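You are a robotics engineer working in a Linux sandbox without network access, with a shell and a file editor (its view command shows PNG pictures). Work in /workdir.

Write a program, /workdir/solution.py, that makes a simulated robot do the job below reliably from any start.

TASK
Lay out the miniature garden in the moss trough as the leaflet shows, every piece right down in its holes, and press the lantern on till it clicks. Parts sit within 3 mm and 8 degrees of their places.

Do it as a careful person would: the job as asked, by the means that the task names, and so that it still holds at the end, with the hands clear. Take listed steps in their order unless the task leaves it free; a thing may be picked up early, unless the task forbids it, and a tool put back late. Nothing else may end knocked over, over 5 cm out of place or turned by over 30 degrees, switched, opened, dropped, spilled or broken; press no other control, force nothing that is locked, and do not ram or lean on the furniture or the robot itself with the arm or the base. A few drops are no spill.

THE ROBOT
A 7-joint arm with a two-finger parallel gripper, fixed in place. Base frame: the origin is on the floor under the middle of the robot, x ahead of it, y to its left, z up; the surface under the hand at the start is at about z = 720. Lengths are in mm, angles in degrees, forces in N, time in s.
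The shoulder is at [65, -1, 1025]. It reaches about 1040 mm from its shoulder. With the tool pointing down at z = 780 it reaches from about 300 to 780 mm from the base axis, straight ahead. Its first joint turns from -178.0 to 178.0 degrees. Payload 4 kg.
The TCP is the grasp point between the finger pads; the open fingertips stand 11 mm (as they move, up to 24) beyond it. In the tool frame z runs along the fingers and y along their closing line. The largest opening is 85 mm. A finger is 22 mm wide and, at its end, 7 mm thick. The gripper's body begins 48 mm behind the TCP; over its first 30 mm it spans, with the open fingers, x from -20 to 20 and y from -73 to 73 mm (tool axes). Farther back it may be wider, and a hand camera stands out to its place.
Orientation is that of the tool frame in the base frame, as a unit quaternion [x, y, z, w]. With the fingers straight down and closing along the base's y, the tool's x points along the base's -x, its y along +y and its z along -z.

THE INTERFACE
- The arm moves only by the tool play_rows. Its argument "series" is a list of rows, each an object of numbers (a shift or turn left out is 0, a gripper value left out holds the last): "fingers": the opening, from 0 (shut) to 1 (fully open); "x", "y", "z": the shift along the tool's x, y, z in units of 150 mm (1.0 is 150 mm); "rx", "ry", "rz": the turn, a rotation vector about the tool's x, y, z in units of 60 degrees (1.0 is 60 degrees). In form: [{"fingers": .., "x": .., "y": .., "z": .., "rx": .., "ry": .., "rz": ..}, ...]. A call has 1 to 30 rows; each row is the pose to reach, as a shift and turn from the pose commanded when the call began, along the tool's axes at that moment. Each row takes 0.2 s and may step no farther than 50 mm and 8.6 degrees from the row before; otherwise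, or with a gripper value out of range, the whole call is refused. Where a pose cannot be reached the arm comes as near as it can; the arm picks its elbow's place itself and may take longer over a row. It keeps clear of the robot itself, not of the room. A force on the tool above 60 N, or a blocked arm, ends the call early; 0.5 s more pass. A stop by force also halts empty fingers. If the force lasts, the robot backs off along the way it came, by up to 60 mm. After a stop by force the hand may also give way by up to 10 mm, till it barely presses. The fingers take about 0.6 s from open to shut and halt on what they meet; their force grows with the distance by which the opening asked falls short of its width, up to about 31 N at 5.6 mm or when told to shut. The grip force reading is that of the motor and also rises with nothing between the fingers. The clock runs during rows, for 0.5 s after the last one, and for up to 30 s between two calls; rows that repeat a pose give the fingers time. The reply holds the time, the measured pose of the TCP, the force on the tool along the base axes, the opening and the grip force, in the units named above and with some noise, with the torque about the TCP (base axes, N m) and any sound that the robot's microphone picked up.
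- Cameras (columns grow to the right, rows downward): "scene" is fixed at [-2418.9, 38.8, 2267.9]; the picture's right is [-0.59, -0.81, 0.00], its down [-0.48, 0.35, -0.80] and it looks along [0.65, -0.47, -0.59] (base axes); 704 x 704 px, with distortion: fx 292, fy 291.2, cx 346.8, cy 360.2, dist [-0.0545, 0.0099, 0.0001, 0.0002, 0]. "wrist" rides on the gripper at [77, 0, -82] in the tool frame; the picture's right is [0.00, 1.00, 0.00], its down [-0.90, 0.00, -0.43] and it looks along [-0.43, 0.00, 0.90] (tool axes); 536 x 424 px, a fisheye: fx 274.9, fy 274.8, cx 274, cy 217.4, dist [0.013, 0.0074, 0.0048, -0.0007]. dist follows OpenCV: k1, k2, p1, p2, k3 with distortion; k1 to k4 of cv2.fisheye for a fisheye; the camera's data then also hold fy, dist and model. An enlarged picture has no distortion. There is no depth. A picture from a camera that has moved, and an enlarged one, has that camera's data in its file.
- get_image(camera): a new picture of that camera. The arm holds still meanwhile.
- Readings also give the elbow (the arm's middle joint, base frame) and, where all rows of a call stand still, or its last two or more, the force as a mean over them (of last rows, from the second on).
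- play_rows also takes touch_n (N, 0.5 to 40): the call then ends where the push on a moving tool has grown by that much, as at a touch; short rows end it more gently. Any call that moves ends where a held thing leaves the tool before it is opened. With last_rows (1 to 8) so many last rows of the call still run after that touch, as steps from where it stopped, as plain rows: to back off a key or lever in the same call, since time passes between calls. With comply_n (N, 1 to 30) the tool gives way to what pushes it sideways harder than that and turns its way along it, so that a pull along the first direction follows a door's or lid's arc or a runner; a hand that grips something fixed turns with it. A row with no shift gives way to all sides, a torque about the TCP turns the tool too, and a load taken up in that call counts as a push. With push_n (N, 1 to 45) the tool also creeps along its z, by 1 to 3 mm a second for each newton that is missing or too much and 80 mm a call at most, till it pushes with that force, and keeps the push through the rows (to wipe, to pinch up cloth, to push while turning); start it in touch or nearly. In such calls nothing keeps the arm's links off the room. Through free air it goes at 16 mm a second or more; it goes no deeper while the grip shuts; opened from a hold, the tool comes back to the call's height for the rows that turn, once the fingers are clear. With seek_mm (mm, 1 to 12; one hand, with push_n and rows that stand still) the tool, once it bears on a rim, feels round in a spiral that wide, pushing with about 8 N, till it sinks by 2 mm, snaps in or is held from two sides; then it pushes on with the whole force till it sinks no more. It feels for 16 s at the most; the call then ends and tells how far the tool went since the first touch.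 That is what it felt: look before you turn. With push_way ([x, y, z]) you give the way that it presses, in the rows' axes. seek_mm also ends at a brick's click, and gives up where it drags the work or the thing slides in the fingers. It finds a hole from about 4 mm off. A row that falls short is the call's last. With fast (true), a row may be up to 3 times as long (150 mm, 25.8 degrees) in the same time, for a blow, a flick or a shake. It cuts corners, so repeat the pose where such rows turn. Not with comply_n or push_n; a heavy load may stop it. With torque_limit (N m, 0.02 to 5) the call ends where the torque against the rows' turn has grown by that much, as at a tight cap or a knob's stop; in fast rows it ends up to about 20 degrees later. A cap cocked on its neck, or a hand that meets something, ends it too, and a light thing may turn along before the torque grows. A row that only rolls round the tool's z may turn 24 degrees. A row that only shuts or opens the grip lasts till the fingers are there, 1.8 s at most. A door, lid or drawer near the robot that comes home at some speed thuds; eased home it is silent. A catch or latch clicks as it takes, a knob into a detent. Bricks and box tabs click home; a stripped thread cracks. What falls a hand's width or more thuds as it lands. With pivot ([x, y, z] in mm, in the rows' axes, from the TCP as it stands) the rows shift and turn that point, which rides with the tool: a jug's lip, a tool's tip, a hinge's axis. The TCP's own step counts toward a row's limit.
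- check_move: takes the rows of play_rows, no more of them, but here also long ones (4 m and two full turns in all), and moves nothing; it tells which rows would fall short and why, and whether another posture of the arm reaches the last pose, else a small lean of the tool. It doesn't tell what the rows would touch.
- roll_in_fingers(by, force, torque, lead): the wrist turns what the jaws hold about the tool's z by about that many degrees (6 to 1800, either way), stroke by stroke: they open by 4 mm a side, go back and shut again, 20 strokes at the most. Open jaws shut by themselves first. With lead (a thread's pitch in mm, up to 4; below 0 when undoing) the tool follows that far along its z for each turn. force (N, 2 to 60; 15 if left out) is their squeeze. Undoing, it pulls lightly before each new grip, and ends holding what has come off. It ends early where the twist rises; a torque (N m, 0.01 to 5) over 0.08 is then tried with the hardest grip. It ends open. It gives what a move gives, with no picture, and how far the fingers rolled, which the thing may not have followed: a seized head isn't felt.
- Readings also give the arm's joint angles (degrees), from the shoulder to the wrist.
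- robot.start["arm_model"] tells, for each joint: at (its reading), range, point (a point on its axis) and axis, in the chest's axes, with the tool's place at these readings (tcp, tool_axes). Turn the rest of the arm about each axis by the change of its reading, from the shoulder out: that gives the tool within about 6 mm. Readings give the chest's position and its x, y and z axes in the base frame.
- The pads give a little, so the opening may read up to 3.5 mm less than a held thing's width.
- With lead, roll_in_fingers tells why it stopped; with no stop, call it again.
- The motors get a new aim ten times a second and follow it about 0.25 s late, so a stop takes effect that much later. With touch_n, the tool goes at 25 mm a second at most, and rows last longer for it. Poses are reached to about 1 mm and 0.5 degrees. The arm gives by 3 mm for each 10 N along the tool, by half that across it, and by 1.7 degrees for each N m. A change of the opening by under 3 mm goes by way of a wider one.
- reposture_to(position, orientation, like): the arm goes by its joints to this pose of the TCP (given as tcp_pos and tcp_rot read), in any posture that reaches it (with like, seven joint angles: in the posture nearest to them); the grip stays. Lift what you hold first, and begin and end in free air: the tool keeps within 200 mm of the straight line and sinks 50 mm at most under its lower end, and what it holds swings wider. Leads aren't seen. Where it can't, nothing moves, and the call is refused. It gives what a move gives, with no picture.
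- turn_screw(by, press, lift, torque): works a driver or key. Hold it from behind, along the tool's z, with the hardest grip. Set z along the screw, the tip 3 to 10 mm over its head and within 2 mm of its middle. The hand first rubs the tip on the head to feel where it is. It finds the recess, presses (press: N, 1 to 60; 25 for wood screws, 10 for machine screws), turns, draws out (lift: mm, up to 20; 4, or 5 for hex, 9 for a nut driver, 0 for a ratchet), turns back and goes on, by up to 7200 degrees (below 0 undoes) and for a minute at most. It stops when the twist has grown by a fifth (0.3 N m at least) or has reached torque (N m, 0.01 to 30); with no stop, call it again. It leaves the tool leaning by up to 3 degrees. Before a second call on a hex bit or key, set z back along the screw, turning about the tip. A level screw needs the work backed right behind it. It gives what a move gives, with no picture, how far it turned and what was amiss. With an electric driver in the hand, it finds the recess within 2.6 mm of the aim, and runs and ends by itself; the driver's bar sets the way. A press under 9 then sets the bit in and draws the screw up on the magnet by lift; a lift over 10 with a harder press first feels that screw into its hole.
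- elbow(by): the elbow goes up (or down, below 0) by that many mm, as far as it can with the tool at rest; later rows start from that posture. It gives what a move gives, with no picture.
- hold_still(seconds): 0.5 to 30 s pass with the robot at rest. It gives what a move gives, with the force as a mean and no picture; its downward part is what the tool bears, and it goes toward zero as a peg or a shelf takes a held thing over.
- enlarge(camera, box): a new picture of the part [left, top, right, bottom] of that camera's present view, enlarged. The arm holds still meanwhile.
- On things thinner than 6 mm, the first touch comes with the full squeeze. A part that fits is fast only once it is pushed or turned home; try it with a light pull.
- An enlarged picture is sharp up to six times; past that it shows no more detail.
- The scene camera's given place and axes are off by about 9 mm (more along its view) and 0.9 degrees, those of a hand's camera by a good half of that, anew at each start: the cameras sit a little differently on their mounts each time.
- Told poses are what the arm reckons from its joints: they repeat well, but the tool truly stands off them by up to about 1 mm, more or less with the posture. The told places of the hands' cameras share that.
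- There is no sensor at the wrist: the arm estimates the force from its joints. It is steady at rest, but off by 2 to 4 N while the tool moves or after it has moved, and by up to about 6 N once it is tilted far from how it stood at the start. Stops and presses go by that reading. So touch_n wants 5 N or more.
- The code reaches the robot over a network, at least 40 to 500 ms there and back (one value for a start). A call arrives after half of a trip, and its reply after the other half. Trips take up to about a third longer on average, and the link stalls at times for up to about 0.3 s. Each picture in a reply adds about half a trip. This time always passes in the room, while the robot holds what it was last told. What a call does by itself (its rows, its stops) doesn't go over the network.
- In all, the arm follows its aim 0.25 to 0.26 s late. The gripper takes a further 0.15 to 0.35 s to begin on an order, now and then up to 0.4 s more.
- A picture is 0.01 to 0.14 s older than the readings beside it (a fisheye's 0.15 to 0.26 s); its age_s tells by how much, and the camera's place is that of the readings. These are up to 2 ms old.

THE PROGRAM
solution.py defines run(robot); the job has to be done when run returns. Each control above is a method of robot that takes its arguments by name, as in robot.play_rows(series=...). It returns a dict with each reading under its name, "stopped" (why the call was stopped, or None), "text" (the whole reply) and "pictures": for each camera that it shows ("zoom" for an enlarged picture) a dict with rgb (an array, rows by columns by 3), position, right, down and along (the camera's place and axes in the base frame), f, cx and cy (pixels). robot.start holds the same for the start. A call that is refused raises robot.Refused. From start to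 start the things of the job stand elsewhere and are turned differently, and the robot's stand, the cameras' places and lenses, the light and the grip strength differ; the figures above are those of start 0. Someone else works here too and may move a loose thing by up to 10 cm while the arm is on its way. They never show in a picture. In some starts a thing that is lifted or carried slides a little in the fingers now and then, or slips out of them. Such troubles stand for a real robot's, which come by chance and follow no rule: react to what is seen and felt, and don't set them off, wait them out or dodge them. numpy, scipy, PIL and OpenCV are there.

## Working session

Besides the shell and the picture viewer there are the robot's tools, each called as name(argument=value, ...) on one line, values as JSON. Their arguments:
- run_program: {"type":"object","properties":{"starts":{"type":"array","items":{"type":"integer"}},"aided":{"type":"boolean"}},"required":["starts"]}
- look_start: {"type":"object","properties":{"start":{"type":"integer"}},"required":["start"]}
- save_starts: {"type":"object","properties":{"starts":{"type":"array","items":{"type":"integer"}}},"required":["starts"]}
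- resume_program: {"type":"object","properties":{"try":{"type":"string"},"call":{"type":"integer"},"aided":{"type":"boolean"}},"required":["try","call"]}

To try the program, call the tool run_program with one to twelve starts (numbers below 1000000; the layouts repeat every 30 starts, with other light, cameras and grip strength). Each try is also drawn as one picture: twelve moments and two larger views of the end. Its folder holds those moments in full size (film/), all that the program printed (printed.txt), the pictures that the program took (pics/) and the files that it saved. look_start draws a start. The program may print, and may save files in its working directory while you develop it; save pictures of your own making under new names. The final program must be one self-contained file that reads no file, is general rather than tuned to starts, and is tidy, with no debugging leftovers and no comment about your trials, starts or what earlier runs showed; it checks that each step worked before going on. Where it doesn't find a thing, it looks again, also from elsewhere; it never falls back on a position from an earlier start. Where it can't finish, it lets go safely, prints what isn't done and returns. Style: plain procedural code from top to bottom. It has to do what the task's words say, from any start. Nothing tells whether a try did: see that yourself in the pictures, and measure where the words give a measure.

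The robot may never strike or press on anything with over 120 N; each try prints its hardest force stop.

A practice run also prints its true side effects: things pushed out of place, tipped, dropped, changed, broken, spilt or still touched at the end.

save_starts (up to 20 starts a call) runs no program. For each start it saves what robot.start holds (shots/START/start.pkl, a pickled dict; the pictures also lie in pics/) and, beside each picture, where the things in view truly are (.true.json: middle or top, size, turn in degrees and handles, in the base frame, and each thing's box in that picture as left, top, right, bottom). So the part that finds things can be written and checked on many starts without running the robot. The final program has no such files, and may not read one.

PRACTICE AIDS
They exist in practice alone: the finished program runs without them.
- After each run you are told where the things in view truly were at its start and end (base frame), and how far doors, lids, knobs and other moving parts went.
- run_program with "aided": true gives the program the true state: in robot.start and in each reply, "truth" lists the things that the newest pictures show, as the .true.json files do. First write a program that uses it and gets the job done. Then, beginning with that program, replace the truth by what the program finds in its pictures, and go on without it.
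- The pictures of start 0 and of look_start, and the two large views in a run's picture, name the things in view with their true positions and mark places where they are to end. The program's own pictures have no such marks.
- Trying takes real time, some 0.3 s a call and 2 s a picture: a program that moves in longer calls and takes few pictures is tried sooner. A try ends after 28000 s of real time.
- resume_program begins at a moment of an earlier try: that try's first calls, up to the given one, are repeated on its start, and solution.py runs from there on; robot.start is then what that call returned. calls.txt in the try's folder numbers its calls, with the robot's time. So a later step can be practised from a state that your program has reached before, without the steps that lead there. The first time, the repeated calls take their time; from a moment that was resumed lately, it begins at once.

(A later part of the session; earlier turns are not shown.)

```bash
cd /workdir; cat src/d_camera.py src/e_fitting.py
```

```text
# ---------------------------------------------------------------- pictures and calibration
# A view is a picture without distortion, with the camera's pose and the hand as it stood.

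def camera_pose(picture):
    axes = np.array([picture["right"], picture["down"], picture["along"]]).T
    return pose(picture["position"], Rotation.from_matrix(axes).as_matrix())


def fisheye_pixels(lens, rays):
    off_axis = length(rays[..., :2])[..., None] + 1e-9
    angle = np.arctan2(off_axis, rays[..., 2:])
    bent = angle * np.polyval(np.r_[lens["dist"][::-1], 1], angle ** 2)
    return rays[..., :2] / off_axis * bent * [lens["f"], lens["fy"]] + [lens["cx"], lens["cy"]]


def project(view, points):
    local = apply(inverse(view["camera"]), points)
    return view["f"] * local[..., :2] / np.maximum(local[..., 2:], 1) + view["centre"]


def sample(image, pixels, method=cv2.INTER_LINEAR):
    return cv2.remap(image, np.float32(pixels), None, method)


def take_view(job, target, radius):
    """An enlarged picture of the ball round the target."""
    robot, lens, tool = job["robot"], job["lens"], tool_pose(job)
    ball = apply(inverse(tool @ job["mount"]), target + radius * directions(200))
    flat = np.clip(ball[:, :2] / np.maximum(ball[:, 2:], 1), -1.5, 1.5)
    (left, top), (right, bottom) = flat.min(0), flat.max(0)
    a, b, c, d = fisheye_pixels(lens, np.array([(left, top, 1), (right, top, 1), (left, bottom, 1), (right, bottom, 1)]))
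    height, width = lens["rgb"].shape[:2]
    low = np.clip([max(a[0], c[0]), max(a[1], b[1])], 0, [width - 30, height - 30])
    high = np.clip([min(b[0], d[0]), min(c[1], d[1])], low + 29, [width - 1, height - 1])
    reply = robot.enlarge(camera="wrist", box=np.r_[low, high].round().astype(int).tolist())
    picture = reply["pictures"]["zoom"]
    tool[:3, :3] = (inverse(job["kit"]) @ camera_pose(picture))[:3, :3] @ job["told_mount"][:3, :3].T
    view = {"rgb": picture["rgb"], "f": picture["f"], "centre": np.array([picture["cx"], picture["cy"]]),
            "camera": tool @ job["mount"], "tool": tool, "gap": finger_gap(job)}
    dev_view(job, view, reply)  # DEV
    return view


def go_to_viewpoint(job, target, toward, reach, roll=None):
    """Puts the camera at about that reach from the target, as nearly in the given direction as the arm allows."""
    ways = directions(300)
    ways = np.r_[[unit(toward)], ways[ways[:, 2] > 0.55]]
    rolls = turn_about(2, np.arange(0, 360, 15.0))[:, :, 0]
    way, down, stretch = [a.ravel() for a in np.meshgrid(range(len(ways)), range(len(rolls)), [1, 1.25, 1.6])]
    aim = frame_along(-ways[way], np.cross(ways[way], rolls[down])) @ turn_about(0, -13)
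    tools = pose(target + ways[way] * reach * stretch[:, None], aim) @ inverse(job["mount"])
    cost = angle_between(ways[way], toward) / 6 + 1.5 * arm_strain(job, tools) + 5 * (stretch - 1)
    last_joint = joint_angles(job, tools)[:, 6]
    if roll is None:
        cost += length(turn_vector(tools[:, :3, :3] @ tool_pose(job)[:3, :3].T)) / 90 + (last_joint / 150) ** 2
    else:
        cost += abs(last_joint - roll) / 20
    order = np.argsort(cost)[:np.isfinite(cost).sum()]
    for batch in batches(tools[order], 40):
        free = batch[clearance(job, batch, OPEN) >= 24]
        if len(free):
            travel(job, free[0], OPEN)
            return
    raise Setback("there is no place to look from")


def level_grid(centre, half, step, z):
    xs = np.arange(-half, half + step / 2, step)
    return np.stack(np.broadcast_arrays(centre[0] + xs[None], centre[1] + xs[:, None], z), -1)


def moss_patch(picture):
    """Where a wide picture shows most moss (base frame), or None."""
    grid = level_grid((0, 0), 1000, 4, MOSS)
    rays = apply(inverse(camera_pose(picture)), grid)
    r, g, b = np.moveaxis(np.float32(sample(picture["rgb"], fisheye_pixels(picture, rays))), 2, 0)
    moss = (g > 1.08 * r) & (g > 1.9 * b) & (g > 25) & (rays[..., 2] > 0) & (length(grid[..., :2]) < 950)
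    cover = cv2.blur(np.float32(moss), (41, 41))
    if cover.max() < 0.15:
        return None
    best = grid.reshape(-1, 3)[cover.argmax()]
    return grid[moss & (length(grid - best) < 170)].mean(0)


def ring_centres(view, centre):
    """The light rings round dark holes that the view shows at the level of the moss."""
    step = 0.4
    grid = level_grid(centre, 200, step, MOSS)
    flat = np.float32(sample(view["rgb"], project(view, grid), cv2.INTER_CUBIC))
    radius = length(level_grid((0, 0), 8, step, 0))
    ring, beside = np.exp(-(radius - 4.8) ** 2), (radius < 3) + np.exp(-(radius - 7) ** 2)
    match = cv2.filter2D(np.minimum(flat[..., 0], 1.6 * flat[..., 2]), -1, ring / ring.sum() - beside / beside.sum())
    i, j = np.nonzero((match == ndimage.maximum_filter(match, 25))[1:-1, 1:-1]) + np.ones((2, 1), int)
    best = np.argsort(-match[i, j])[:24]
    i, j = i[best], j[best]
    before, at, after = match[[i, i - 1], [j - 1, j]], match[i, j], match[[i, i + 1], [j + 1, j]]
    points = grid[i, j]
    points[:, :2] += (step * 0.5 * (before - after) / (before + after - 2 * at - 1e-6)).T
    return points[at > 0.55 * np.median(at[:10])]


def match_rings(points):
    """The turn and shift that lay the trough's rings on the points, and which ring meets which point."""
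    best, most = (np.eye(4), [], []), 0
    for rotation in turn_about(2, np.arange(0, 360, 1.0)) if len(points) else ():
        shifts = points[None] - (RINGS @ rotation.T)[:, None]
        gaps = length(shifts - shifts[:, :4].reshape(-1, 1, 1, 3))
        merits = np.clip(1 - (gaps / 7) ** 2, 0, 1).sum((1, 2))
        if merits.max() > most:
            rings, found = np.nonzero(gaps[merits.argmax()] < 6)
            best, most = (pose(shifts[rings, found].mean(0), rotation), rings, found), merits.max()
    return best


def find_trough(job):
    """Sets the kit's frame roughly; until then it is the base frame."""
    robot = job["robot"]
    picture = job["lens"]
    for heading in (0, 45, -45, 90, -90, None):
        moss = moss_patch(picture)
        if moss is not None and change_posture(job, moss):
            here = tool_pose(job)
            move_straight(job, here @ pose(rotation=turn_about(1, 30)))
            moss = moss_patch(robot.get_image(camera="wrist")["pictures"]["wrist"])
        if moss is not None:
            frame, rings, _ = match_rings(ring_centres(take_view(job, moss, 170), moss))
            if len(rings) >= 10:
                job["kit"] = frame
                return
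        if heading is not None:
            change_posture(job, turn_about(2, heading) @ [600, 0, 0])
            picture = robot.get_image(camera="wrist")["pictures"]["wrist"]
    raise Setback("the trough is nowhere to be seen")


def calibrate(job):
    """Finds the kit's frame and how the camera sits on the hand, from the rings seen from several sides."""
    centre = np.array([0, -5, MOSS])
    seen = []
    for toward, reach, roll in (((0, -0.1, 1), 280, -90), ((-0.5, -0.1, 1), 270, -50), ((0, 0.35, 1), 270, 0),
                                ((0, -0.7, 1), 290, 0), ((0.5, -0.1, 1), 270, 50), ((0, -0.1, 1), 330, 100)):
        go_to_viewpoint(job, centre, toward, reach, roll)
        view = take_view(job, centre, 140)
        points = ring_centres(view, centre)
        _, rings, found = match_rings(points)
        if len(rings) >= 8:
            seen.append((view, RINGS[rings], project(view, points[found])))
    if len(seen) < 4:
        raise Setback("the trough's holes are not clearly seen")

    def corrections(x):
        return pose(x[:3], turn(x[3:6])), pose(x[6:9], turn_about(2, x[9]))

    def misfit(x):
        mount, kit = corrections(x)
        return np.concatenate([(project(dict(view, camera=view["camera"] @ mount), apply(kit, rings)) - pixels).ravel()
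                               for view, rings, pixels in seen])

    result = least_squares(misfit, np.zeros(10), loss="soft_l1", f_scale=0.5)
    if np.median(abs(result.fun)) > 1.5:
        raise Setback("the views of the trough do not agree")
    mount, kit = corrections(result.x)
    job["mount"], job["kit"] = job["mount"] @ mount, job["kit"] @ kit
    log("calibrated", len(seen), result.x.round(2), result.fun.std().round(2), job["kit"][:3, 3].round(2), turn_vector(job["kit"][:3, :3]).round(2))  # DEV


def look_round(job, target, radius, reach, lean):
    """Views of the target from three sides, other ones each time."""
    views = []
    for heading in job["random"].uniform(0, 120) + np.array([0, 120, 240]):
        try:
            go_to_viewpoint(job, target, turn_about(2, heading) @ turn_about(1, lean) @ UP, reach)
        except Setback:
            continue
        views.append(take_view(job, target, radius))
    return views


# ---------------------------------------------------------------- fitting models to pictures
# A patch is the part of a view round one spot, at one pixel per mm, with what is known to show there.

FINE = 3
EDGE_WORTH = 6.0


def looks_of(rgb):
    """Log brightness, redness and blueness."""
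    mix = np.float32([[1 / 3, 1 / 3, 1 / 3], [1.5, -1.5, 0], [0, -1.5, 1.5]])
    return cv2.transform(np.log(np.float32(rgb) + 15), mix)


def known_scene(job, view, targets, left_out):
    """Depth and colour of the bench, the known pieces and the hand along rays from the camera."""
    things = [(job["scenery"], np.eye(4)), (hand_solid(round(view["gap"])), view["tool"])]
    things += [(solid_of(piece["kind"]), piece["pose"]) for piece in others(job, left_out)]
    eye, rays = view["camera"][:3, 3], targets.reshape(-1, 3)
    axis = rays[len(rays) // 2] - eye
    depth, colour = np.full(len(rays), 9.0, np.float32), np.full(len(rays), COLOUR_INDEX["any"])
    for solid, frame in things:
        toward = apply(frame, solid["middle"]) - eye
        spread_angle = np.degrees(np.arcsin(solid["radius"] / length(toward))) if length(toward) > solid["radius"] else 180
        if angle_between(toward, axis) < spread_angle + angle_between(rays[0] - eye, axis):
            back = inverse(frame)
            share, paint, _ = cast(solid, apply(back, eye), apply(back, rays))
            colour, depth = np.where(share < depth, paint, colour), np.minimum(share, depth)
    return depth.reshape(targets.shape[:2]), colour.reshape(targets.shape[:2])


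def make_patch(job, view, centre, radius, left_out):
    eye, half = view["camera"][:3, 3], int(radius)
    reach, size = length(centre - eye), 2 * half + 1
    camera = pose(eye, frame_along(centre - eye, view["camera"][:3, 0]))
    grid = apply(camera, level_grid((0, 0), half, 1, reach))
    pixels = project(view, grid)
    inside = ((pixels > 1) & (pixels < np.array(view["rgb"].shape[1::-1]) - 2)).all(2)
    if inside.mean() < 0.15:
        return None
    corners = np.array([(0, 0), (0, size - 1), (size - 1, 0), (size - 1, size - 1)])
    warp = cv2.getPerspectiveTransform(np.float32(pixels[corners[:, 1], corners[:, 0]]), np.float32(FINE * corners + 1))
    smooth = cv2.GaussianBlur(view["rgb"], (0, 0), 0.4 * view["f"] / reach / FINE)
    fine = cv2.warpPerspective(smooth, warp, (FINE * size, FINE * size), flags=cv2.INTER_CUBIC, borderMode=cv2.BORDER_REPLICATE)
    depth, colour = known_scene(job, view, grid, left_out)
    looks = looks_of(cv2.resize(fine, (size, size), interpolation=cv2.INTER_AREA))
    ground = inside & np.isin(colour, [COLOUR_INDEX[name] for name in ("bench", "board", "cork", "moss")])
    light = np.median(looks[ground] - COLOUR_TABLE[colour[ground], :3], axis=0) if ground.any() else np.zeros(3)
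    return {"camera": camera, "f": reach, "centre": np.array([half, half]), "rgb": fine, "behind": colour,
            "light": light, "looks": looks - np.float32([np.clip(light[0], -0.4, 0.3), *job["tint"]]), "evidence": {},
            "depth": cv2.erode(np.float32(depth * reach * inside), np.ones((3, 3))) + 1}


def patches_round(job, views, centre, radius, left_out):
    patches = [make_patch(job, view, centre, radius, left_out) for view in views]
    return [patch for patch in patches if patch is not None]


def slopes(patch):
    """How the looks change across and down the patch, at the fine scale."""
    if "slopes" not in patch:
        smooth = cv2.GaussianBlur(looks_of(patch["rgb"]), (0, 0), 1.1)
        patch["slopes"] = [cv2.Sobel(smooth, -1, *order, scale=0.16) for order in ((1, 0), (0, 1))]
    return patch["slopes"]


def likelihood(looks, colour):
    mean, spread_of = COLOUR_TABLE[colour, :3], COLOUR_TABLE[colour, 3:]
    return (1 + length((looks - mean) / spread_of) ** 2 / 4) ** -3.5 / spread_of.prod()


def evidence(patch, colour):
    """From -1 to 1 for each pixel: whether it looks more like that colour than like what is known to be there."""
    if "usual" not in patch:
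        shares = {c: cv2.GaussianBlur(np.float32(patch["behind"] == c), (0, 0), 1.2) for c in np.unique(patch["behind"])}
        patch["usual"] = sum(share * likelihood(patch["looks"], c) for c, share in shares.items())
        patch["unknown"] = shares.get(COLOUR_INDEX["any"], 0)
    if colour not in patch["evidence"]:
        like = likelihood(patch["looks"], colour)
        patch["evidence"][colour] = np.tanh(np.log((like + 1) / (patch["usual"] + patch["unknown"] * like + 1)) / 3)
    return patch["evidence"][colour]


def in_sight(patch, points):
    ahead = apply(inverse(patch["camera"]), points)[:, 2]
    column, row = np.clip(project(patch, points).round().astype(int), 0, len(patch["depth"]) - 1).T
    inner = (np.minimum(column, row) > 0) & (np.maximum(column, row) < len(patch["depth"]) - 1)
    return inner & (ahead < patch["depth"][row, column])


def match_edges(patch, points, tangents, reach):
    """For each edge point: the direction across it, how far that way the picture has an edge, and how clearly."""
    across = unit(np.cross(points - patch["camera"][:3, 3], tangents))
    at, ahead, aside = FINE * project(patch, np.array([points, points + tangents, points + across])) + 1
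    steps = np.linspace(-1, 1, 25) * max(reach, 1.0)
    gx, gy = [sample(slope, at[:, None] + (aside - at)[:, None] * steps[:, None]) for slope in slopes(patch)]
    tx, ty = np.float32(unit(ahead - at)).T[:, :, None, None]
    rise = length(gx * ty - gy * tx) - length(gx * tx + gy * ty)
    before, middle, after = rise[:, :-2], rise[:, 1:-1], rise[:, 2:]
    clarity = ((middle >= before) & (middle > after) & (middle > 0)) * abs(middle) / (abs(middle) + 0.04)
    best = np.arange(len(points)), (clarity * np.exp(-(steps[1:-1] / steps[-1]) ** 2)).argmax(1)
    between = np.clip(0.5 * (before - after)[best] / ((before + after - 2 * middle)[best] - 1e-9), -0.5, 0.5)
    return across, steps[best[1] + 1] + (steps[1] - steps[0]) * between, clarity[best]


def edges_in(patch, solid, frame):
    """The solid's edge points that the patch can show."""
    index, _ = visible_edges(solid, apply(inverse(frame), patch["camera"][:3, 3]))
    return index[in_sight(patch, apply(frame, solid["edge"][index]))]


def fit_edges(solid, frame, patches, reaches, firmness=None):
    """Moves the solid until its edges meet those in the patches; the firmness (6 x 6) ties it to where it was."""
    moved, slack = np.zeros(6), np.zeros((len(patches), 3))
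    for reach in reaches:
        pivot, rows, gaps, weights = apply(frame, solid["middle"]), [], [], []
        for k, patch in enumerate(patches):
            index = edges_in(patch, solid, frame)
            if len(index):
                points = apply(frame, solid["edge"][index])
                across, gap, clarity = match_edges(patch, points + slack[k], solid["tangent"][index] @ frame[:3, :3].T, reach)
                rows.append(np.c_[across, np.radians(np.cross(points - pivot, across)), np.kron(np.eye(len(patches))[k], across)])
                gaps.append(gap)
                weights.append(clarity * solid["weight"][index])
        if not rows:
            break
        rows, gaps, weights = map(np.concatenate, (rows, gaps, weights))
        tie = np.diag(np.r_[np.zeros(6), np.full(slack.size, 12.0 if len(patches) > 1 else 1e4)])
        tie[:6, :6] = 0 if firmness is None else firmness
        damping = np.diag(np.r_[[0.05] * 3, [0.01] * 3, np.zeros(slack.size)])
        step = np.zeros(len(tie))
        for _ in range(5):
            weighted = rows.T * weights / (1 + ((gaps - rows @ step) / (0.3 * reach)) ** 2)
            step = np.linalg.solve(weighted @ rows + tie + damping, weighted @ gaps - tie @ np.r_[moved, slack.ravel()])
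        frame, moved, slack = nudged(frame, step, pivot), moved + step[:6], slack + step[6:].reshape(-1, 3)
    return frame


def edge_support(solid, frame, patches):
    """The length of the solid's edges that the patches can show, and how much of it they do show."""
    total = shown = 0.0
    for patch in patches:
        index = edges_in(patch, solid, frame)
        if len(index):
            points, tangents = apply(frame, solid["edge"][index]), solid["tangent"][index] @ frame[:3, :3].T
            _, gap, clarity = match_edges(patch, points, tangents, 1.5)
            lengths = 1.5 * solid["weight"][index] * length(np.cross(tangents, patch["camera"][:3, 2]))
            total, shown = total + lengths.sum(), shown + lengths @ (clarity / (1 + (gap / 0.9) ** 2))
    return total, shown


def judge(solid, frame, patches):
    """How well the patches agree with the solid in that pose: a total, and the shares of colour and edges."""
    back, area, colour = inverse(frame), 1.0, 0.0
    for patch in patches:
        grid = apply(back @ patch["camera"], level_grid((0, 0), patch["centre"][0], 1, patch["f"]).reshape(-1, 3))
        depth, paint, _ = cast(solid, apply(back, patch["camera"][:3, 3]), grid)
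        seen = (paint >= 0) & (depth * patch["f"] < patch["depth"].ravel())
        area += seen.sum()
        colour += sum(evidence(patch, c).ravel()[seen & (paint == c)].sum() for c in np.unique(paint[seen]))
    edges, shown = edge_support(solid, frame, patches)
    return {"pose": frame, "total": colour + EDGE_WORTH * (shown - 0.25 * edges), "area": area,
            "colour": colour / area, "edges": shown / (edges + 1)}
```

```bash
cd /workdir; cat src/f_search.py
```

```text
# ---------------------------------------------------------------- finding the pieces

SIGHTS = directions(110)
TILES = [np.array([-side * x, side * 130, RACK]) for side in SIDES for x in (-350, -120, 120, 350)]


def even_picks(weights, count):
    total = np.cumsum(weights)
    picks = np.searchsorted(total, (np.arange(count) + 0.5) / count * total[-1])
    return picks, total[-1] / count / weights[picks]


@lru_cache(None)
def sketches(kind):
    """For each direction of sight, a few points of the piece's faces and edges that show, and what they stand for."""
    solid, table = solid_of(kind), []
    step = solid["radius"] / 16
    for sight in SIGHTS:
        eye = solid["middle"] + 260 * sight
        grid = apply(pose(solid["middle"], frame_along(sight, (0.5, 0.7, 0.4))),
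                     level_grid((0, 0), solid["radius"], step, 0).reshape(-1, 3))
        depth, colour, _ = cast(solid, eye, grid)
        hit = np.argsort(colour, kind="stable")[(colour < 0).sum():]
        picks, areas = even_picks(np.bincount(colour[hit])[colour[hit]] ** -0.5, 44)
        hit = hit[picks]
        index, _ = visible_edges(solid, eye)
        lengths = 1.5 * solid["weight"][index] * length(np.cross(solid["tangent"][index], sight))
        index = index[even_picks(lengths, 52)[0]]
        table.append((np.r_[eye + (grid[hit] - eye) * depth[hit, None], solid["edge"][index]].T,
                      solid["tangent"][index].T, colour[hit],
                      np.r_[areas * step ** 2, np.full(len(index), EDGE_WORTH * lengths.sum() / len(index))]))
    return [np.float32(column) for column in zip(*table)]


def edge_maps(patch):
    """For eight directions, how near each pixel is to a clear edge that runs that way."""
    gx, gy = slopes(patch)
    xx, xy, yy = [cv2.resize(np.einsum("ijk,ijk->ij", a, b), patch["depth"].shape, interpolation=cv2.INTER_AREA)
                  for a, b in ((gx, gx), (gx, gy), (gy, gy))]
    maps = []
    for c, s, _ in np.float32(turn_about(2, np.arange(8) * 22.5)[:, :, 0]):
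        along = abs(c * c * xx + 2 * c * s * xy + s * s * yy)
        rise = np.maximum(np.sqrt(abs(xx + yy - along)) - 1.5 * np.sqrt(along), 0)
        near = rise / (rise + 0.04)
        for _ in range(3):
            near = np.maximum(near, 0.72 * cv2.dilate(near, None))
        maps.append(near - 0.25)
    return maps


def rough_scores(kind, frames, patches, stacks):
    """A quick stand-in for judging the piece in each of many poses."""
    points, tangents, colours, weights = sketches(kind)
    total = 0
    for patch, stack in zip(patches, stacks):
        local = np.float32(inverse(patch["camera"]) @ frames)
        rotation, size = local[:, :3, :3], len(patch["depth"])
        eyes = -(local[:, None, :3, 3] @ rotation)[:, 0] - solid_of(kind)["middle"]
        sight = (eyes @ SIGHTS.T).argmax(1)
        seen = rotation @ points[sight] + local[:, :3, 3:]
        pixels = np.clip(seen[:, :2] * (np.float32(patch["f"]) / seen[:, 2:]) + size / 2, 0, size - 1).astype(np.int32)
        pixels = pixels[:, 1] * size + pixels[:, 0]
        along = rotation @ tangents[sight]
        heading = (np.arctan2(along[:, 1], along[:, 0]) * (8 / np.pi) + 8.5).astype(np.int32) & 7
        layer = np.concatenate([colours[sight].astype(np.int32) + 8, heading], 1)
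        shown = seen[:, 2] < patch["depth"].take(pixels)
        total = total + (stack.take(layer * size * size + pixels) * weights[sight] * shown).sum(1)
    return total


def pose_gap(kind, a, b):
    """Distance and angle between two poses of a piece, its symmetry set aside."""
    middle = solid_of(kind)["middle"]
    turns = turn_vector(a[:3, :3].T @ b[:3, :3] @ turn_about(2, SYMMETRY[kind]))
    angle = angle_between(a[:3, 2], b[:3, 2]) if kind in ROUND else length(turns).min()
    return length(apply(a, middle) - apply(b, middle)), angle


def likely_poses(kind, spot, patches):
    """Tries the piece near the spot in all attitudes and improves on the best by random steps."""
    solid, random = solid_of(kind), np.random.default_rng(0)
    stacks = [np.array(edge_maps(patch) + [evidence(patch, c) if c in solid["colours"] else patch["depth"] * 0
                                           for c in range(solid["colours"].max() + 1)]) for patch in patches]
    keys = np.isin(solid["skin_colour"], [COLOUR_INDEX[name] for name in KEY_COLOURS[kind]])
    pivot = solid["skin"][keys].mean(0)
    rotations = Rotation.random(400 if kind in ROUND else 900, random).as_matrix()
    rotations[:24] = turn_about(2, np.arange(24) * 15.0)
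    frames = pose(spot - rotations @ pivot, rotations)
    for keep, rounds, trials, shift, swing in ((900, 3, 6, 6, 5), (250, 6, 7, 3, 9), (70, 9, 10, 1.6, 6), (30, 8, 12, 0.7, 2.5)):
        frames = frames[:keep]
        for _ in range(rounds):
            tried = np.repeat(frames, trials, 0)
            steps = random.normal(size=(len(tried), 6)) * random.uniform(0.2, 1.3, (len(tried), 2)).repeat(3, 1)
            steps[::trials] = 0
            rotations = turn(steps[:, 3:] * swing) @ tried[:, :3, :3]
            tried = pose(tried[:, :3, 3] + steps[:, :3] * shift + (tried[:, :3, :3] - rotations) @ pivot, rotations)
            scores = rough_scores(kind, tried, patches, stacks).reshape(-1, trials)
            frames = tried[np.arange(len(scores)) * trials + scores.argmax(1)][np.argsort(-scores.max(1))]
    distinct = []
    for frame in frames:
        if len(distinct) < 4 and all(np.greater(pose_gap(kind, frame, other), (6, 20)).any() for other in distinct):
            distinct.append(frame)
    return distinct


def look_alikes(kind, frame):
    """The pose turned by quarters and halves about the piece's own axes."""
    middle = solid_of(kind)["middle"]
    spins = [] if kind in ROUND else [(0, 0, angle) for angle in (90, 180, 270) if angle not in SYMMETRY[kind]]
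    return [frame @ nudged(np.eye(4), np.r_[0, 0, 0, swing], middle) for swing in spins + [(180, 0, 0)]]


def best_fit(kind, frames, patches):
    solid = solid_of(kind)
    return max((judge(solid, fit_edges(solid, frame, patches, (3.5, 2.2, 1.3)), patches) for frame in frames),
               key=lambda fit: fit["total"])


def convincing(kind, fit):
    """The bridge has nearly the colour of the board, so its colours count for less."""
    enough = 0.55 if kind == "bridge" else 0.8
    return fit["area"] > 80 and (fit["edges"] > 0.55 or fit["edges"] > 0.22 and fit["colour"] + fit["edges"] > enough)


def views_of(views, spot, count):
    """The views that show the spot best."""
    ratings = []
    for view in views:
        scale = view["f"] / length(view["camera"][:3, 3] - spot)
        pixel = project(view, spot)
        margin = min(pixel.min(), (view["rgb"].shape[1::-1] - pixel).min()) / scale
        tool = inverse(view["tool"])
        hidden = cast(hand_solid(round(view["gap"])), apply(tool, view["camera"][:3, 3]), apply(tool, spot[None]))[0][0] < 1
        ratings.append(scale * min(margin + 10, 45) * (not hidden))
    return [views[i] for i in np.argsort(ratings)[::-1][:count] if ratings[i] > 0]


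def search_at(job, piece, views, spot, guesses=()):
    """The best pose of the piece near the spot, or None if no view shows that or another piece is there."""
    kind = piece["kind"]
    patches = patches_round(job, views_of(views, spot, 3), spot, 1.3 * solid_of(kind)["radius"] + 16, piece)
    if not patches:
        return None
    fit = best_fit(kind, likely_poses(kind, spot, patches) + list(guesses), patches)
    if not is_free(job, piece, apply(fit["pose"], solid_of(kind)["middle"]), 8):
        return None
    return best_fit(kind, [fit["pose"]] + look_alikes(kind, fit["pose"]), patches) if fit["colour"] > 0.1 else fit


def wide_patches(job, views):
    """One patch for all that each view shows of the bench."""
    patches = []
    for view in views:
        eye = view["camera"][:3, 3]
        ray = view["camera"][:3, :3] @ unit(np.r_[np.array(view["rgb"].shape[1::-1]) / 2 - view["centre"], view["f"]])
        reach = (eye[2] - BOARD) / max(-ray[2], 0.4)
        patches += patches_round(job, [view], eye + ray * reach, min(reach * len(view["rgb"]) / 2 / view["f"], 190), None)
    return patches


def likely_spots(kind, patches, taken):
    """Spots above the ground where the patches show much of the piece's colours, best first."""
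    size = solid_of(kind)["radius"]
    grid = np.stack(np.meshgrid(np.arange(-460, 461, 6.0), np.arange(-255, 331, 6.0), np.arange(728, 812, 9.0)), -1).reshape(-1, 3)
    votes, voters = np.zeros(len(grid)), np.zeros(len(grid))
    for patch in patches:
        colours = np.max([evidence(patch, COLOUR_INDEX[name]) for name in KEY_COLOURS[kind]], axis=0)
        colours = np.clip(colours - 0.2, 0, 1) * (patch["depth"] > 2)
        for piece in taken:
            outline = cv2.convexHull(np.int32(project(patch, apply(piece["pose"], solid_of(piece["kind"])["corners"]))))
            cv2.fillConvexPoly(cv2.polylines(colours, [outline], True, 0, 4), outline, 0)
        if "grid" not in patch:
            shown = np.flatnonzero(in_sight(patch, grid))
            patch["grid"] = shown, tuple(project(patch, grid[shown]).round().astype(int).T[::-1])
        shown, pixels = patch["grid"]
        votes[shown] += np.sqrt(cv2.GaussianBlur(colours, (0, 0), size / 4)[pixels])
        voters[shown] += 1
    votes, spots = votes / (voters + 0.7), []
    while len(spots) < 4 and votes.max() > 0.08:
        spots.append(grid[votes.argmax()])
        votes[length(grid - spots[-1]) < size + 20] = 0
    return spots


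def rack_poses(kind):
    if kind in RACK_POCKETS:
        return [pose(RACK_POCKETS[kind])]
    return [pose((x, y, RACK - PEG)) for x, y in RACK_SLOTS.get(kind, ())]


def is_free(job, piece, spot, room):
    return all(length(middle_of(other) - spot) > room for other in others(job, piece))


def find_pieces(job, views):
    """Looks in the views for every piece whose place is not known: first in the racks, then everywhere."""
    order = list(KEY_COLOURS)
    missing = sorted((p for p in job["pieces"] if p["pose"] is None), key=lambda p: order.index(p["kind"]))
    for piece in missing:
        kind = piece["kind"]
        for home in rack_poses(kind):
            spot = apply(home, solid_of(kind)["middle"])
            if piece["pose"] is None and is_free(job, piece, spot, 10):
                fit = best_fit(kind, [home], patches_round(job, views_of(views, spot, 3), spot, solid_of(kind)["radius"] + 10, piece))
                if convincing(kind, fit) and np.less(pose_gap(kind, fit["pose"], home), (3.5, 7)).all():
                    piece["pose"] = fit["pose"]
    patches = wide_patches(job, views)
    for piece in missing:
        kind, fits = piece["kind"], []
        for spot in likely_spots(kind, patches, others(job)) if piece["pose"] is None else ():
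            fit = search_at(job, piece, views, spot)
            log("  spot", kind, spot, fit and (round(fit["total"]), round(fit["area"]), round(float(fit["colour"]), 2), round(float(fit["edges"]), 2)))  # DEV
            if fit is not None and convincing(kind, fit):
                fits.append(fit)
                if fit["edges"] > 0.45 and fit["colour"] > 0.55:
                    break
        if fits:
            piece["pose"] = max(fits, key=lambda fit: fit["colour"] + 2 * fit["edges"])["pose"]


def find_leaflet(patches):
    """The pose of the standing leaflet, from the line where its white front meets the bench; None if unclear."""
    grid = level_grid((100, 200), 400, 2, BENCH)
    white = seen = 0
    for patch in patches:
        lighter = likelihood(patch["looks"], COLOUR_INDEX["white"]) > likelihood(patch["looks"], COLOUR_INDEX["bench"])
        shown = in_sight(patch, grid.reshape(-1, 3) + 3 * UP).reshape(grid.shape[:2])
        white, seen = white + sample(np.float32(lighter), project(patch, grid)) * shown, seen + shown
    white, best = np.float32(white / (seen + 1e-3)), (0.6, None)
    for heading in range(-20, 21):
        frame = pose((100, 200, BENCH), turn_about(2, heading))
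        turned = apply(frame, level_grid((0, 0), 400, 2, 0)[170:260])
        strip = cv2.blur(sample(white, (turned - grid[0, 0])[..., :2] / 2), (209, 3), borderType=cv2.BORDER_CONSTANT)
        step = strip[4:] - strip[:-4]
        if step.max() > best[0]:
            best = step.max(), pose(turned[2:-2].reshape(-1, 3)[step.argmax()], frame[:3, :3]) @ pose((0, 96.5, 0))
    return best[1]


def read_room(job, views):
    """Takes the colour of the light and the place of the leaflet from views of the whole bench."""
    job["tint"] = np.median([patch["light"] for patch in wide_patches(job, views[::2])], axis=0)[1:]
    job["tent"] = find_leaflet(wide_patches(job, views[len(views) // 2:]))
    tent = job["tent"]  # DEV
    log("tent", None if tent is None else (tent[:3, 3], turn_vector(tent[:3, :3])[2]), job["tint"])  # DEV
    set_room(job)


def survey(job):
    views = [view for tile in TILES for view in look_round(job, tile, 145, 330, 23)]
    read_room(job, views)
    find_pieces(job, views)


def grounded(job, kind, frame):
    """The pose, set right on the ground if it is within a hair of it."""
    gap = distance(job["room"], apply(frame, outline_points(kind, 2.5))).min()
    return shifted(frame, -gap * UP) if abs(gap) < 1.2 else frame


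def inspect(job, piece):
    """Looks closely at where the piece was last seen and takes its pose from that; false if it is not there."""
    spot = middle_of(piece)
    fit = search_at(job, piece, look_round(job, spot, solid_of(piece["kind"])["radius"] + 40, 230, 36), spot, [piece["pose"]])
    found = fit is not None and convincing(piece["kind"], fit) and fit["edges"] > 0.38
    log("inspect", piece["kind"], found, fit and "%.2f %.2f" % (fit["colour"], fit["edges"]), fit and dev_error(job, piece["kind"], fit["pose"]))  # DEV
    piece.update(pose=grounded(job, piece["kind"], fit["pose"]) if found else None, last_seen=spot)
    return found


def locate(job, piece):
    """Makes sure of the piece's pose; if it is gone, searches outward from where it was. False if that fails."""
    if piece["pose"] is not None and inspect(job, piece):
        return True
    spot, views = np.r_[piece["last_seen"][:2], RACK], []
    for tile in [spot] + sorted(TILES, key=lambda tile: length(tile - spot)):
        views = views[-3:] + look_round(job, tile, 145, 330, 23)
        find_pieces(job, views)
        if piece["pose"] is not None and inspect(job, piece):
            return True
    print(f"{piece['kind']}: it is nowhere to be seen")
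    log("SETBACK LOST", piece["kind"])  # DEV
    return False
```

```bash
cd /workdir; cat src/g_planning.py; cat dev/hooks.py; cat dev/R
```

```text
# ---------------------------------------------------------------- choosing grips

# Ways to grip each piece: the axis along which the fingers close, the width there, the point that the pads
# have to cover (across, up), and how much less welcome that is than the best way.
GRIPS = {
    "cottage": [("x", 50.8, 0, 43, 0), ("y", 40.6, 0, 43, 0), ("x", 50.8, 0, 22, 1), ("y", 40.6, 0, 22, 1)],
    "roof": [("x", 56, 0, 20, 0), ("y", 52, 0, 13, 0.3)],
    "chimney": [("y", 10, 0, 30, 0), ("y", 10, 0, 20, 1)],
    "well": [("y", 32, 0, 27, 0), ("y", 32, 0, 14, 1)],
    "canopy": [("x", 56, 0, 59, 0), ("y", 34, 0, 57, 0.3), ("x", 55.8, 0, 40, 0.5)],
    "bridge": [("y", 24, 0, 22, 0), ("x", 56, 0, 15, 0.5), ("x", 56, -7, 15, 1), ("x", 56, 7, 15, 1)],
    "fir": [("y", 32.5, 0, 42.3, 0), ("y", 36, 0, 26.3, 0.3), ("y", 24.5, 0, 57.3, 1.5)],
    "post": [("y", 12, 0, 42, 0), ("y", 12, 0, 33, 0)],
    "lantern": [("y", 19, 0, 20.7, 0)],
    "toadstool": [("y", 24.4, 0, 33, 0)],
    "seat": [("y", 16, 0, 23, 0), ("x", 40, 3, 24, 0), ("x", 40, 6.4, 31, 0.7), ("x", 40, -3, 22.5, 0.7)],
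    "fence": [("y", 4, 0, 29.5, 0), ("x", 52, -1, 30, 2), ("x", 52, 1, 30, 2), ("x", 54, -2, 13.5, 3), ("x", 54, 2, 13.5, 3)],
}
# Where on the pad that point may lie (aside from its middle, in from its end), and at what further cost.
PAD_SPOTS = [(aside, depth, cost + abs(aside) / 6) for depth, cost in ((3.5, 2), (6.5, 0.5), (11, 0))
             for aside in (-6.5, 0, 6.5)] + [(-9, 2, 9), (9, 2, 9)]
GRIP = np.dtype([("tool", float, (4, 4)), ("width", float), ("cost", float)])
# Turns about its x axis in which a piece can be put down on flat ground for a new grip.
RESTING = {"cottage": (0, 90, -90), "roof": (0, 27, -27, 90, -90), "chimney": (0, 90), "well": (0, 90),
           "canopy": (75,), "bridge": (90, 50), "fir": (104,), "post": (93,), "lantern": (0, 84), "toadstool": (73,),
           "seat": (83, -83), "fence": (97,)}
DEPTHS = {"cottage": 14, "roof": 8, "chimney": 20, "well": 14, "lantern": 8}
SPARE_SPOTS = np.array([(x * s, y, RACK) for s in SIDES
                        for x, y in ((270, -40), (270, 5), (270, 55), (285, -80), (325, -25))])
APPROACH = 55.0
SPARE = 8.0
REGRIP_COST, TOPPLE_COST, DEAD_END_COST = 5.0, 35.0, 60.0


def backed(tools, by):
    return shifted(tools, -by * tools[..., :3, 2])


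def clean_grips(kind, grips):
    """Those of the grips in which the hand comes in freely and meets the piece with its pads alone."""
    kept = [grips[:0]]
    for width in np.unique(grips["width"]):
        for some in batches(grips[grips["width"] == width], 1000):
            for back, spare, least in ((0, 0, -0.7), (0, SPARE, 2.5), (15, SPARE, 2.5), (30, SPARE, 2.5)):
                some = some[hand_to_points(backed(some["tool"], back), width + spare, outline_points(kind), 3) > least]
            kept.append(some)
    return np.concatenate(kept)


def as_grips(tips, width, cost):
    """Grips from tool poses that have their origin between the fingertips."""
    grips = np.zeros(len(tips), GRIP)
    grips["tool"], grips["width"], grips["cost"] = backed(tips, finger_tip(width)[..., None]), width, cost
    return grips


@lru_cache(None)
def usual_grips(kind):
    flips = turn_about(2, [0] if 180 in SYMMETRY[kind] else [0, 180])
    rotations = (flips[:, None] @ TOOL_DOWN @ turn_about(1, np.arange(-180, 180, 7.5))).reshape(-1, 3, 3)
    grips = []
    for (axis, width, across, up, cost), (aside, depth, extra) in product(GRIPS[kind], PAD_SPOTS):
        frames = pose((0, across, up) if axis == "x" else (across, 0, up), turn_about(2, 90 * (axis == "x")) @ rotations)
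        grips.append(as_grips(frames @ pose((aside, 0, depth)), width, cost + extra))
    return clean_grips(kind, np.concatenate(grips))


def grips_at(kind, tips):
    """Closes the pads on the piece from each fingertip pose; keeps the grips whose two contacts face each other."""
    x, y, z = np.moveaxis(spread(inverse(tips), outline_points(kind, 2.5)), 2, 0)
    inset = np.minimum(11 - abs(x), -z)
    ends, insets, lows, highs = [], [], [], []
    for side in SIDES:
        ends.append((side * y).max(1, where=inset > -0.5, initial=-99))
        contact = (side * y > ends[-1][:, None] - 0.6) & (inset > 2)
        insets.append(inset.max(1, where=contact, initial=0))
        lows.append([v.min(1, where=contact, initial=99) for v in (x, z)])
        highs.append([v.max(1, where=contact, initial=-99) for v in (x, z)])
    width = np.clip(np.round(ends[0] + ends[1]), 1, OPEN)
    skew = length(np.maximum(np.max(lows, 0) - np.min(highs, 0), 0).T) / width
    weight_at = spread(inverse(tips), solid_of(kind)["skin"].mean(0)[None])[:, 0, ::2]
    lever = length(np.mean(lows + highs, 0).T - weight_at)
    cost = 2 + 12 * skew + lever / 6 + 5 * np.exp(1 - np.min(insets, 0) / 2)
    grips = as_grips(shifted(tips, tips[:, :3, 1] * (ends[1] - ends[0])[:, None] / 2), width, cost)
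    return grips[(skew < 0.4) & (width > 2) & (width < OPEN - SPARE)]


def makeshift_grips(job, piece):
    """Grips at random from about above, for getting a piece out of a tight corner."""
    kind, frame, random = piece["kind"], same_poses(piece["kind"], piece["pose"])[0], job["random"]
    count = 6000 if kind in ROUND else 40000
    leans = random.normal(size=(count, 3)) * [1, 1, 0] * random.uniform(3, 30, (count, 1))
    rotations = frame[:3, :3].T @ turn(leans) @ turn_about(2, random.uniform(0, 360, count)) @ TOOL_DOWN
    tips = pose(random.choice(outline_points(kind), count), rotations) @ pose(random.uniform((-9, 0, 2), (9, 0, 9), (count, 3)))
    tips = tips[np.isfinite(arm_strain(job, frame @ backed(tips, 22)))]
    return clean_grips(kind, np.concatenate([np.zeros(0, GRIP)] + [grips_at(kind, some) for some in batches(tips, 500)]))


def present_grip(job):
    return np.array([(inverse(job["hold"]), finger_gap(job), 0)], GRIP)


def lean_cost(tools):
    lean = angle_between(tools[..., :3, 2], -UP)
    return (lean / 38) ** 2 + (lean / 57) ** 8


def room_for_grip(job, tools, width, points, least):
    """How much room the hand has to come in, close and lift; the count ends where it is less than the least."""
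    room = np.full(len(tools), 9.0)
    for back, lift, spare in ((0, 0, 0), (0, 0, SPARE), (20, 0, SPARE), (45, 0, SPARE), (0, 18, 0)):
        moved = shifted(backed(tools, back), lift * UP)
        for check in (partial(hand_to_room, job), partial(hand_to_points, points=points)):
            alive = room > least
            room[alive] = np.minimum(room[alive], check(moved[alive], width + spare, enough=9))
    return room


def grip_costs(job, piece, frames, grips, least=0.0):
    """For each grip, the least cost of having the hand on the piece in one of the frames, and which frame that is."""
    tools = frames[:, None] @ grips["tool"]
    upright = angle_between(tools[..., :3, 2], -UP) < 72
    costs = np.full(upright.shape, np.inf)
    points = points_near(job, others(job, piece), frames, 230)
    offset = points - apply(frames[0], solid_of(piece["kind"])["middle"])
    points = points[offset[:, 2] > 0.3 * length(offset[:, :2]) - 60]
    for width in np.unique(grips["width"]):
        for index in batches(np.flatnonzero((grips["width"] == width) & upright), 400):
            trial = tools.reshape(-1, 4, 4)[index]
            room = room_for_grip(job, trial, width, points, least)
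            cost = 2 * arm_strain(job, trial) + lean_cost(trial) + 3 * np.exp((1.2 - room) / 1.8) + 4 * (room < 1.2)
            for failed in piece["failed"]:
                apart = inverse(failed) @ trial
                cost += 3 * np.exp(-length(apart[:, :3, 3]) / 30 - length(turn_vector(apart[:, :3, :3])) / 25)
            costs.flat[index] = np.where(room > least, cost, np.inf)
    return costs.min(0), frames[costs.argmin(0)]


def same_poses(kind, frame):
    """All poses that look the same; for a round piece one of them has a level y axis."""
    if kind in ROUND:
        frame = pose(frame[:3, 3], frame_along(frame[:3, 2], UP + [1e-4, 0, 0]))
    return frame @ pose(rotation=turn_about(2, SYMMETRY[kind]))


# A stop is a way to leave a piece: its poses there, how deep it is put in and how far short of the bottom that is.

def hole_stops(kind, frame, final):
    """A piece may be let go right down in its holes or, where the fingers are in the way, partly in."""
    depth = DEPTHS.get(kind, PEG)
    frames = same_poses(kind, frame)[::2 if kind in ROUND else 1]
    shorts = [(0, 0)] if kind == "lantern" else [(0, 0), (0.3 * depth, 2), (0.55 * depth, 3.5)]
    return [dict(frames=shifted(frames, short * UP), depth=depth - short, short=short, cost=cost, final=final)
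            for short, cost in shorts]


def spare_stops(job, piece):
    """Places on the racks where the piece can be put down for a new grip."""
    kind, solid, stops = piece["kind"], solid_of(piece["kind"]), []
    for home in rack_poses(kind):
        for spin in [0] if 180 in SYMMETRY[kind] else [0, 180]:
            frame = home @ pose(rotation=turn_about(2, spin))
            if piece_clearance(job, piece, np.array([shifted(frame, lift * UP) for lift in (0, 15, 30)]), room=False).min() > 4:
                stops += hole_stops(kind, frame, False)
    spots = [spot for spot in SPARE_SPOTS if is_free(job, piece, spot, solid["radius"] + 20)]
    spots.sort(key=lambda spot: abs(length(apply(job["kit"], spot)[:2]) - 560) + length(spot - middle_of(piece)) / 4)
    attitudes = [(turn_about(0, tilt), 1) for tilt in RESTING[kind]] + [(piece["pose"][:3, :3], TOPPLE_COST)]
    for spot, (attitude, cost), spin in product(spots[:2], attitudes, range(0, 360, 45)):
        rotation = turn_about(2, spin) @ attitude
        frame = pose(spot - np.r_[(rotation @ solid["middle"])[:2], (solid["corners"] @ rotation[2]).min()], rotation)
        if piece_clearance(job, piece, frame[None], room=False)[0] > 14:
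            frames = same_poses(kind, frame)[::12 if kind in ROUND else 1]
            stops.append(dict(frames=frames, depth=0, short=0, cost=cost, final=False))
    return stops


def with_onward_costs(job, piece, spare, final):
    """The spare stops, their costs raised by what it takes to get from there to a final one in one or two moves."""
    grips, stops = usual_grips(piece["kind"]), final + spare
    there = np.array([grip_costs(job, piece, stop["frames"], grips)[0] for stop in stops])
    seated = np.maximum.accumulate([i * (stop["short"] == 0) for i, stop in enumerate(stops)])
    own = np.array([stop["cost"] for stop in stops])
    to_go = np.r_[np.zeros(len(final)), np.full(len(spare), DEAD_END_COST)]
    for _ in range(2):
        onward = (there + (own + to_go)[:, None]).min(0) + grips["cost"]
        to_go[len(final):] = REGRIP_COST + (there[seated] + onward).min(1, initial=DEAD_END_COST)[len(final):]
    return [dict(stop, cost=cost) for stop, cost in zip(stops, own + to_go)][len(final):]


def best_move(job, piece, stops, grips, best=None):
    """The cheapest move that takes the piece to one of the stops in one of the grips, unless the one given is."""
    best = best or {"cost": np.inf}
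    if job["held"] is piece:
        pick, starts = np.zeros(1), piece["pose"][None]
    else:
        pick, starts = grip_costs(job, piece, same_poses(piece["kind"], piece["pose"]), grips)
    for stop in sorted(stops, key=lambda stop: stop["cost"]):
        worth = np.flatnonzero(pick + grips["cost"] + stop["cost"] < best["cost"])
        if len(worth):
            leave, ends = grip_costs(job, piece, stop["frames"], grips[worth])
            total = (pick + grips["cost"])[worth] + leave + stop["cost"]
            i, k = worth[total.argmin()], total.argmin()
            if total[k] < best["cost"]:
                best = dict(stop, start=starts[i], end=ends[k], grip=grips["tool"][i], width=grips["width"][i], cost=total[k])
                best["note"] = "tilt %.0f total %.1f pick %.1f own %.1f leave %.1f stop %.1f w %.0f lean %.0f -> %.0f %s short %.0f" % (angle_between(piece["pose"][:3, 2], UP), total[k], pick[i], grips["cost"][i], leave[k], stop["cost"], best["width"], *[angle_between((f @ best["grip"])[:3, 2], -UP) for f in (starts[i], ends[k])], "final" if stop["final"] else "%s tilt %.0f" % (ends[k][:3, 3].round(), angle_between(ends[k][:3, 2], UP)), stop["short"])  # DEV
    return best


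def plan_move(job, piece):
    """Tries the plain grips from above, then all usual ones, then a stop on the racks, then makeshift grips."""
    grips, final = usual_grips(piece["kind"]), hole_stops(piece["kind"], goal_of(job, piece), True)
    move = best_move(job, piece, final[:1], grips[grips["cost"] + lean_cost(grips["tool"]) < grips["cost"].min() + 1.3])
    if move["cost"] > 3.5:
        move = best_move(job, piece, final, grips[lean_cost(grips["tool"]) < 7], move)
    if move["cost"] > REGRIP_COST + 3:
        spare = with_onward_costs(job, piece, spare_stops(job, piece), final)
        move = best_move(job, piece, spare, grips, move)
        flat = [stop for stop in spare if not stop["depth"] and stop["cost"] + 4 < move["cost"]]
        if flat:
            before = move["cost"]  # DEV
            move = best_move(job, piece, flat, makeshift_grips(job, piece), move)
            if move["cost"] < before: move["note"] += " MAKESHIFT %.1f" % before  # DEV
    if not np.isfinite(move["cost"]):
        raise Setback("there is no room to grip it")
    log("plan", piece["kind"], move["note"])  # DEV
    return move


def goal_of(job, piece):
    return (job["trough"] if piece["host"] is None else piece["host"]["pose"]) @ pose(piece["place"])



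import pickle, time
np.set_printoptions(suppress=True, linewidth=200, precision=1, legacy="1.25")
DEV = {"n": 0, "t0": time.time(), "truth": None, "calls": 0, "t": 0}
NAMES={'model cottage':'cottage','thatched roof':'roof','brick chimney':'chimney','post lantern':'lantern','model lamp post':'post','model fir tree':'fir','spotted toadstool':'toadstool','stone well':'well','well canopy':'canopy','arched bridge':'bridge','garden seat':'seat','picket fence':'fence'}
def dev_view(job, view, reply):
    DEV["n"] += 1; view["id"] = DEV["n"]; DEV["truth"] = reply.get("truth")
    os.makedirs("views", exist_ok=True)
    d = dict(view, rgb=cv2.imencode(".png", view["rgb"], [cv2.IMWRITE_PNG_COMPRESSION, 1])[1], truth=reply.get("truth"), kit=job["kit"], pieces=job["pieces"], held=job["held"], tint=job["tint"])
    pickle.dump(d, open("views/%03d.pkl" % DEV["n"], "wb"))
def log(*a):
    with open("log.txt", "a") as f: print("[%4.0f c%d v%d]" % (DEV["t"], DEV["calls"], DEV["n"]), " ".join(str(round(x, 2)) if isinstance(x, float) else str(x) for x in a).replace("array", ""), file=f)
    DEV["bad"] = DEV.get("bad", 0) + (a[0] in ("SETBACK", "SETBACK LOST")) + 0.25 * (a[0] == "plan")
    if DEV["bad"] > DEV.get("most", 22) or time.time() - DEV["t0"] > 4500 or os.path.exists("/workdir/STOP") or os.path.exists("STOP"): raise KeyError("stop")
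def dev_error(job, kind, frame):
    c = apply(frame, solid_of(kind)["middle"]); s = "at %s tilt %.0f" % (c.round(), angle_between(frame[:3, 2], UP))
    T = [(c - apply(inverse(job["kit"]), t["centre"]), t.get("tilt", 0)) for t in DEV["truth"] or [] if NAMES.get(t["name"]) == kind]
    return s + (" err %s true tilt %d" % min(T, key=lambda t: length(t[0])) if T else "")
def dev_mark(job):
    os.makedirs("marks", exist_ok=True)
    pickle.dump({k: v for k, v in job.items() if k not in ("robot", "reply")}, open("marks/%d.pkl" % DEV["calls"], "wb"))
def dev_resume(job):
    if job["reply"]["t"] < 1: return False
    path = open("/workdir/RESUME").read().strip(); job.update(pickle.load(open(path, "rb"))); DEV["calls"] = int(path.split("/")[-1][:-4]); return True
class Counted:
    def __init__(s, r):
        s.r = r; s.Refused = r.Refused; s.start = r.start
        if r.start["t"] > 1: s.start = dict(pickle.load(open("/workdir/shots/0/start.pkl", "rb")), **{k: v for k, v in r.start.items() if k != "pictures"})
    def __getattr__(s, n):
        def f(**k):
            r = getattr(s.r, n)(**k); DEV["calls"] += 1; DEV["t"] = r.get("t", DEV["t"])
            with open("replies.txt", "a") as o: print(DEV["calls"], n, {a: b for a, b in k.items() if a != "series"}, len(k.get("series", [])), r["text"].replace("\n", " | ")[:900], file=o)
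            if "heard" in r["text"]: log("   HEARD", r["text"].partition("heard:")[2][:60].split("\n")[0])
            if r.get("stopped") and "touch_n" not in k and "seek_mm" not in k: log("   STOPPED", r["stopped"])
            return r
        return f
real_run = run
def run(robot):
    try: real_run(Counted(robot))
    except KeyError as e:
        if "stop" not in str(e): raise
        return
    log("END real %.0f cpu %.0f rss %.0f" % (time.time() - DEV["t0"], time.process_time(), __import__("resource").getrusage(0).ru_maxrss / 1e3))
#!/bin/bash
# usage: R rundir fromcall tocall
awk -v a=$2 -v b=$3 '{match($0,/ c[0-9]+ /); c=substr($0,RSTART+2,RLENGTH-3)+0} c>=a&&c<=b' /workdir/runs/$1/log.txt | grep -v "CHECK\|elbow\|  now" | sed 's/stopped in row 8: //; s/; the commanded.*//; s/[(),]//g; s/  */ /g' | cut -c1-${W:-170}
```

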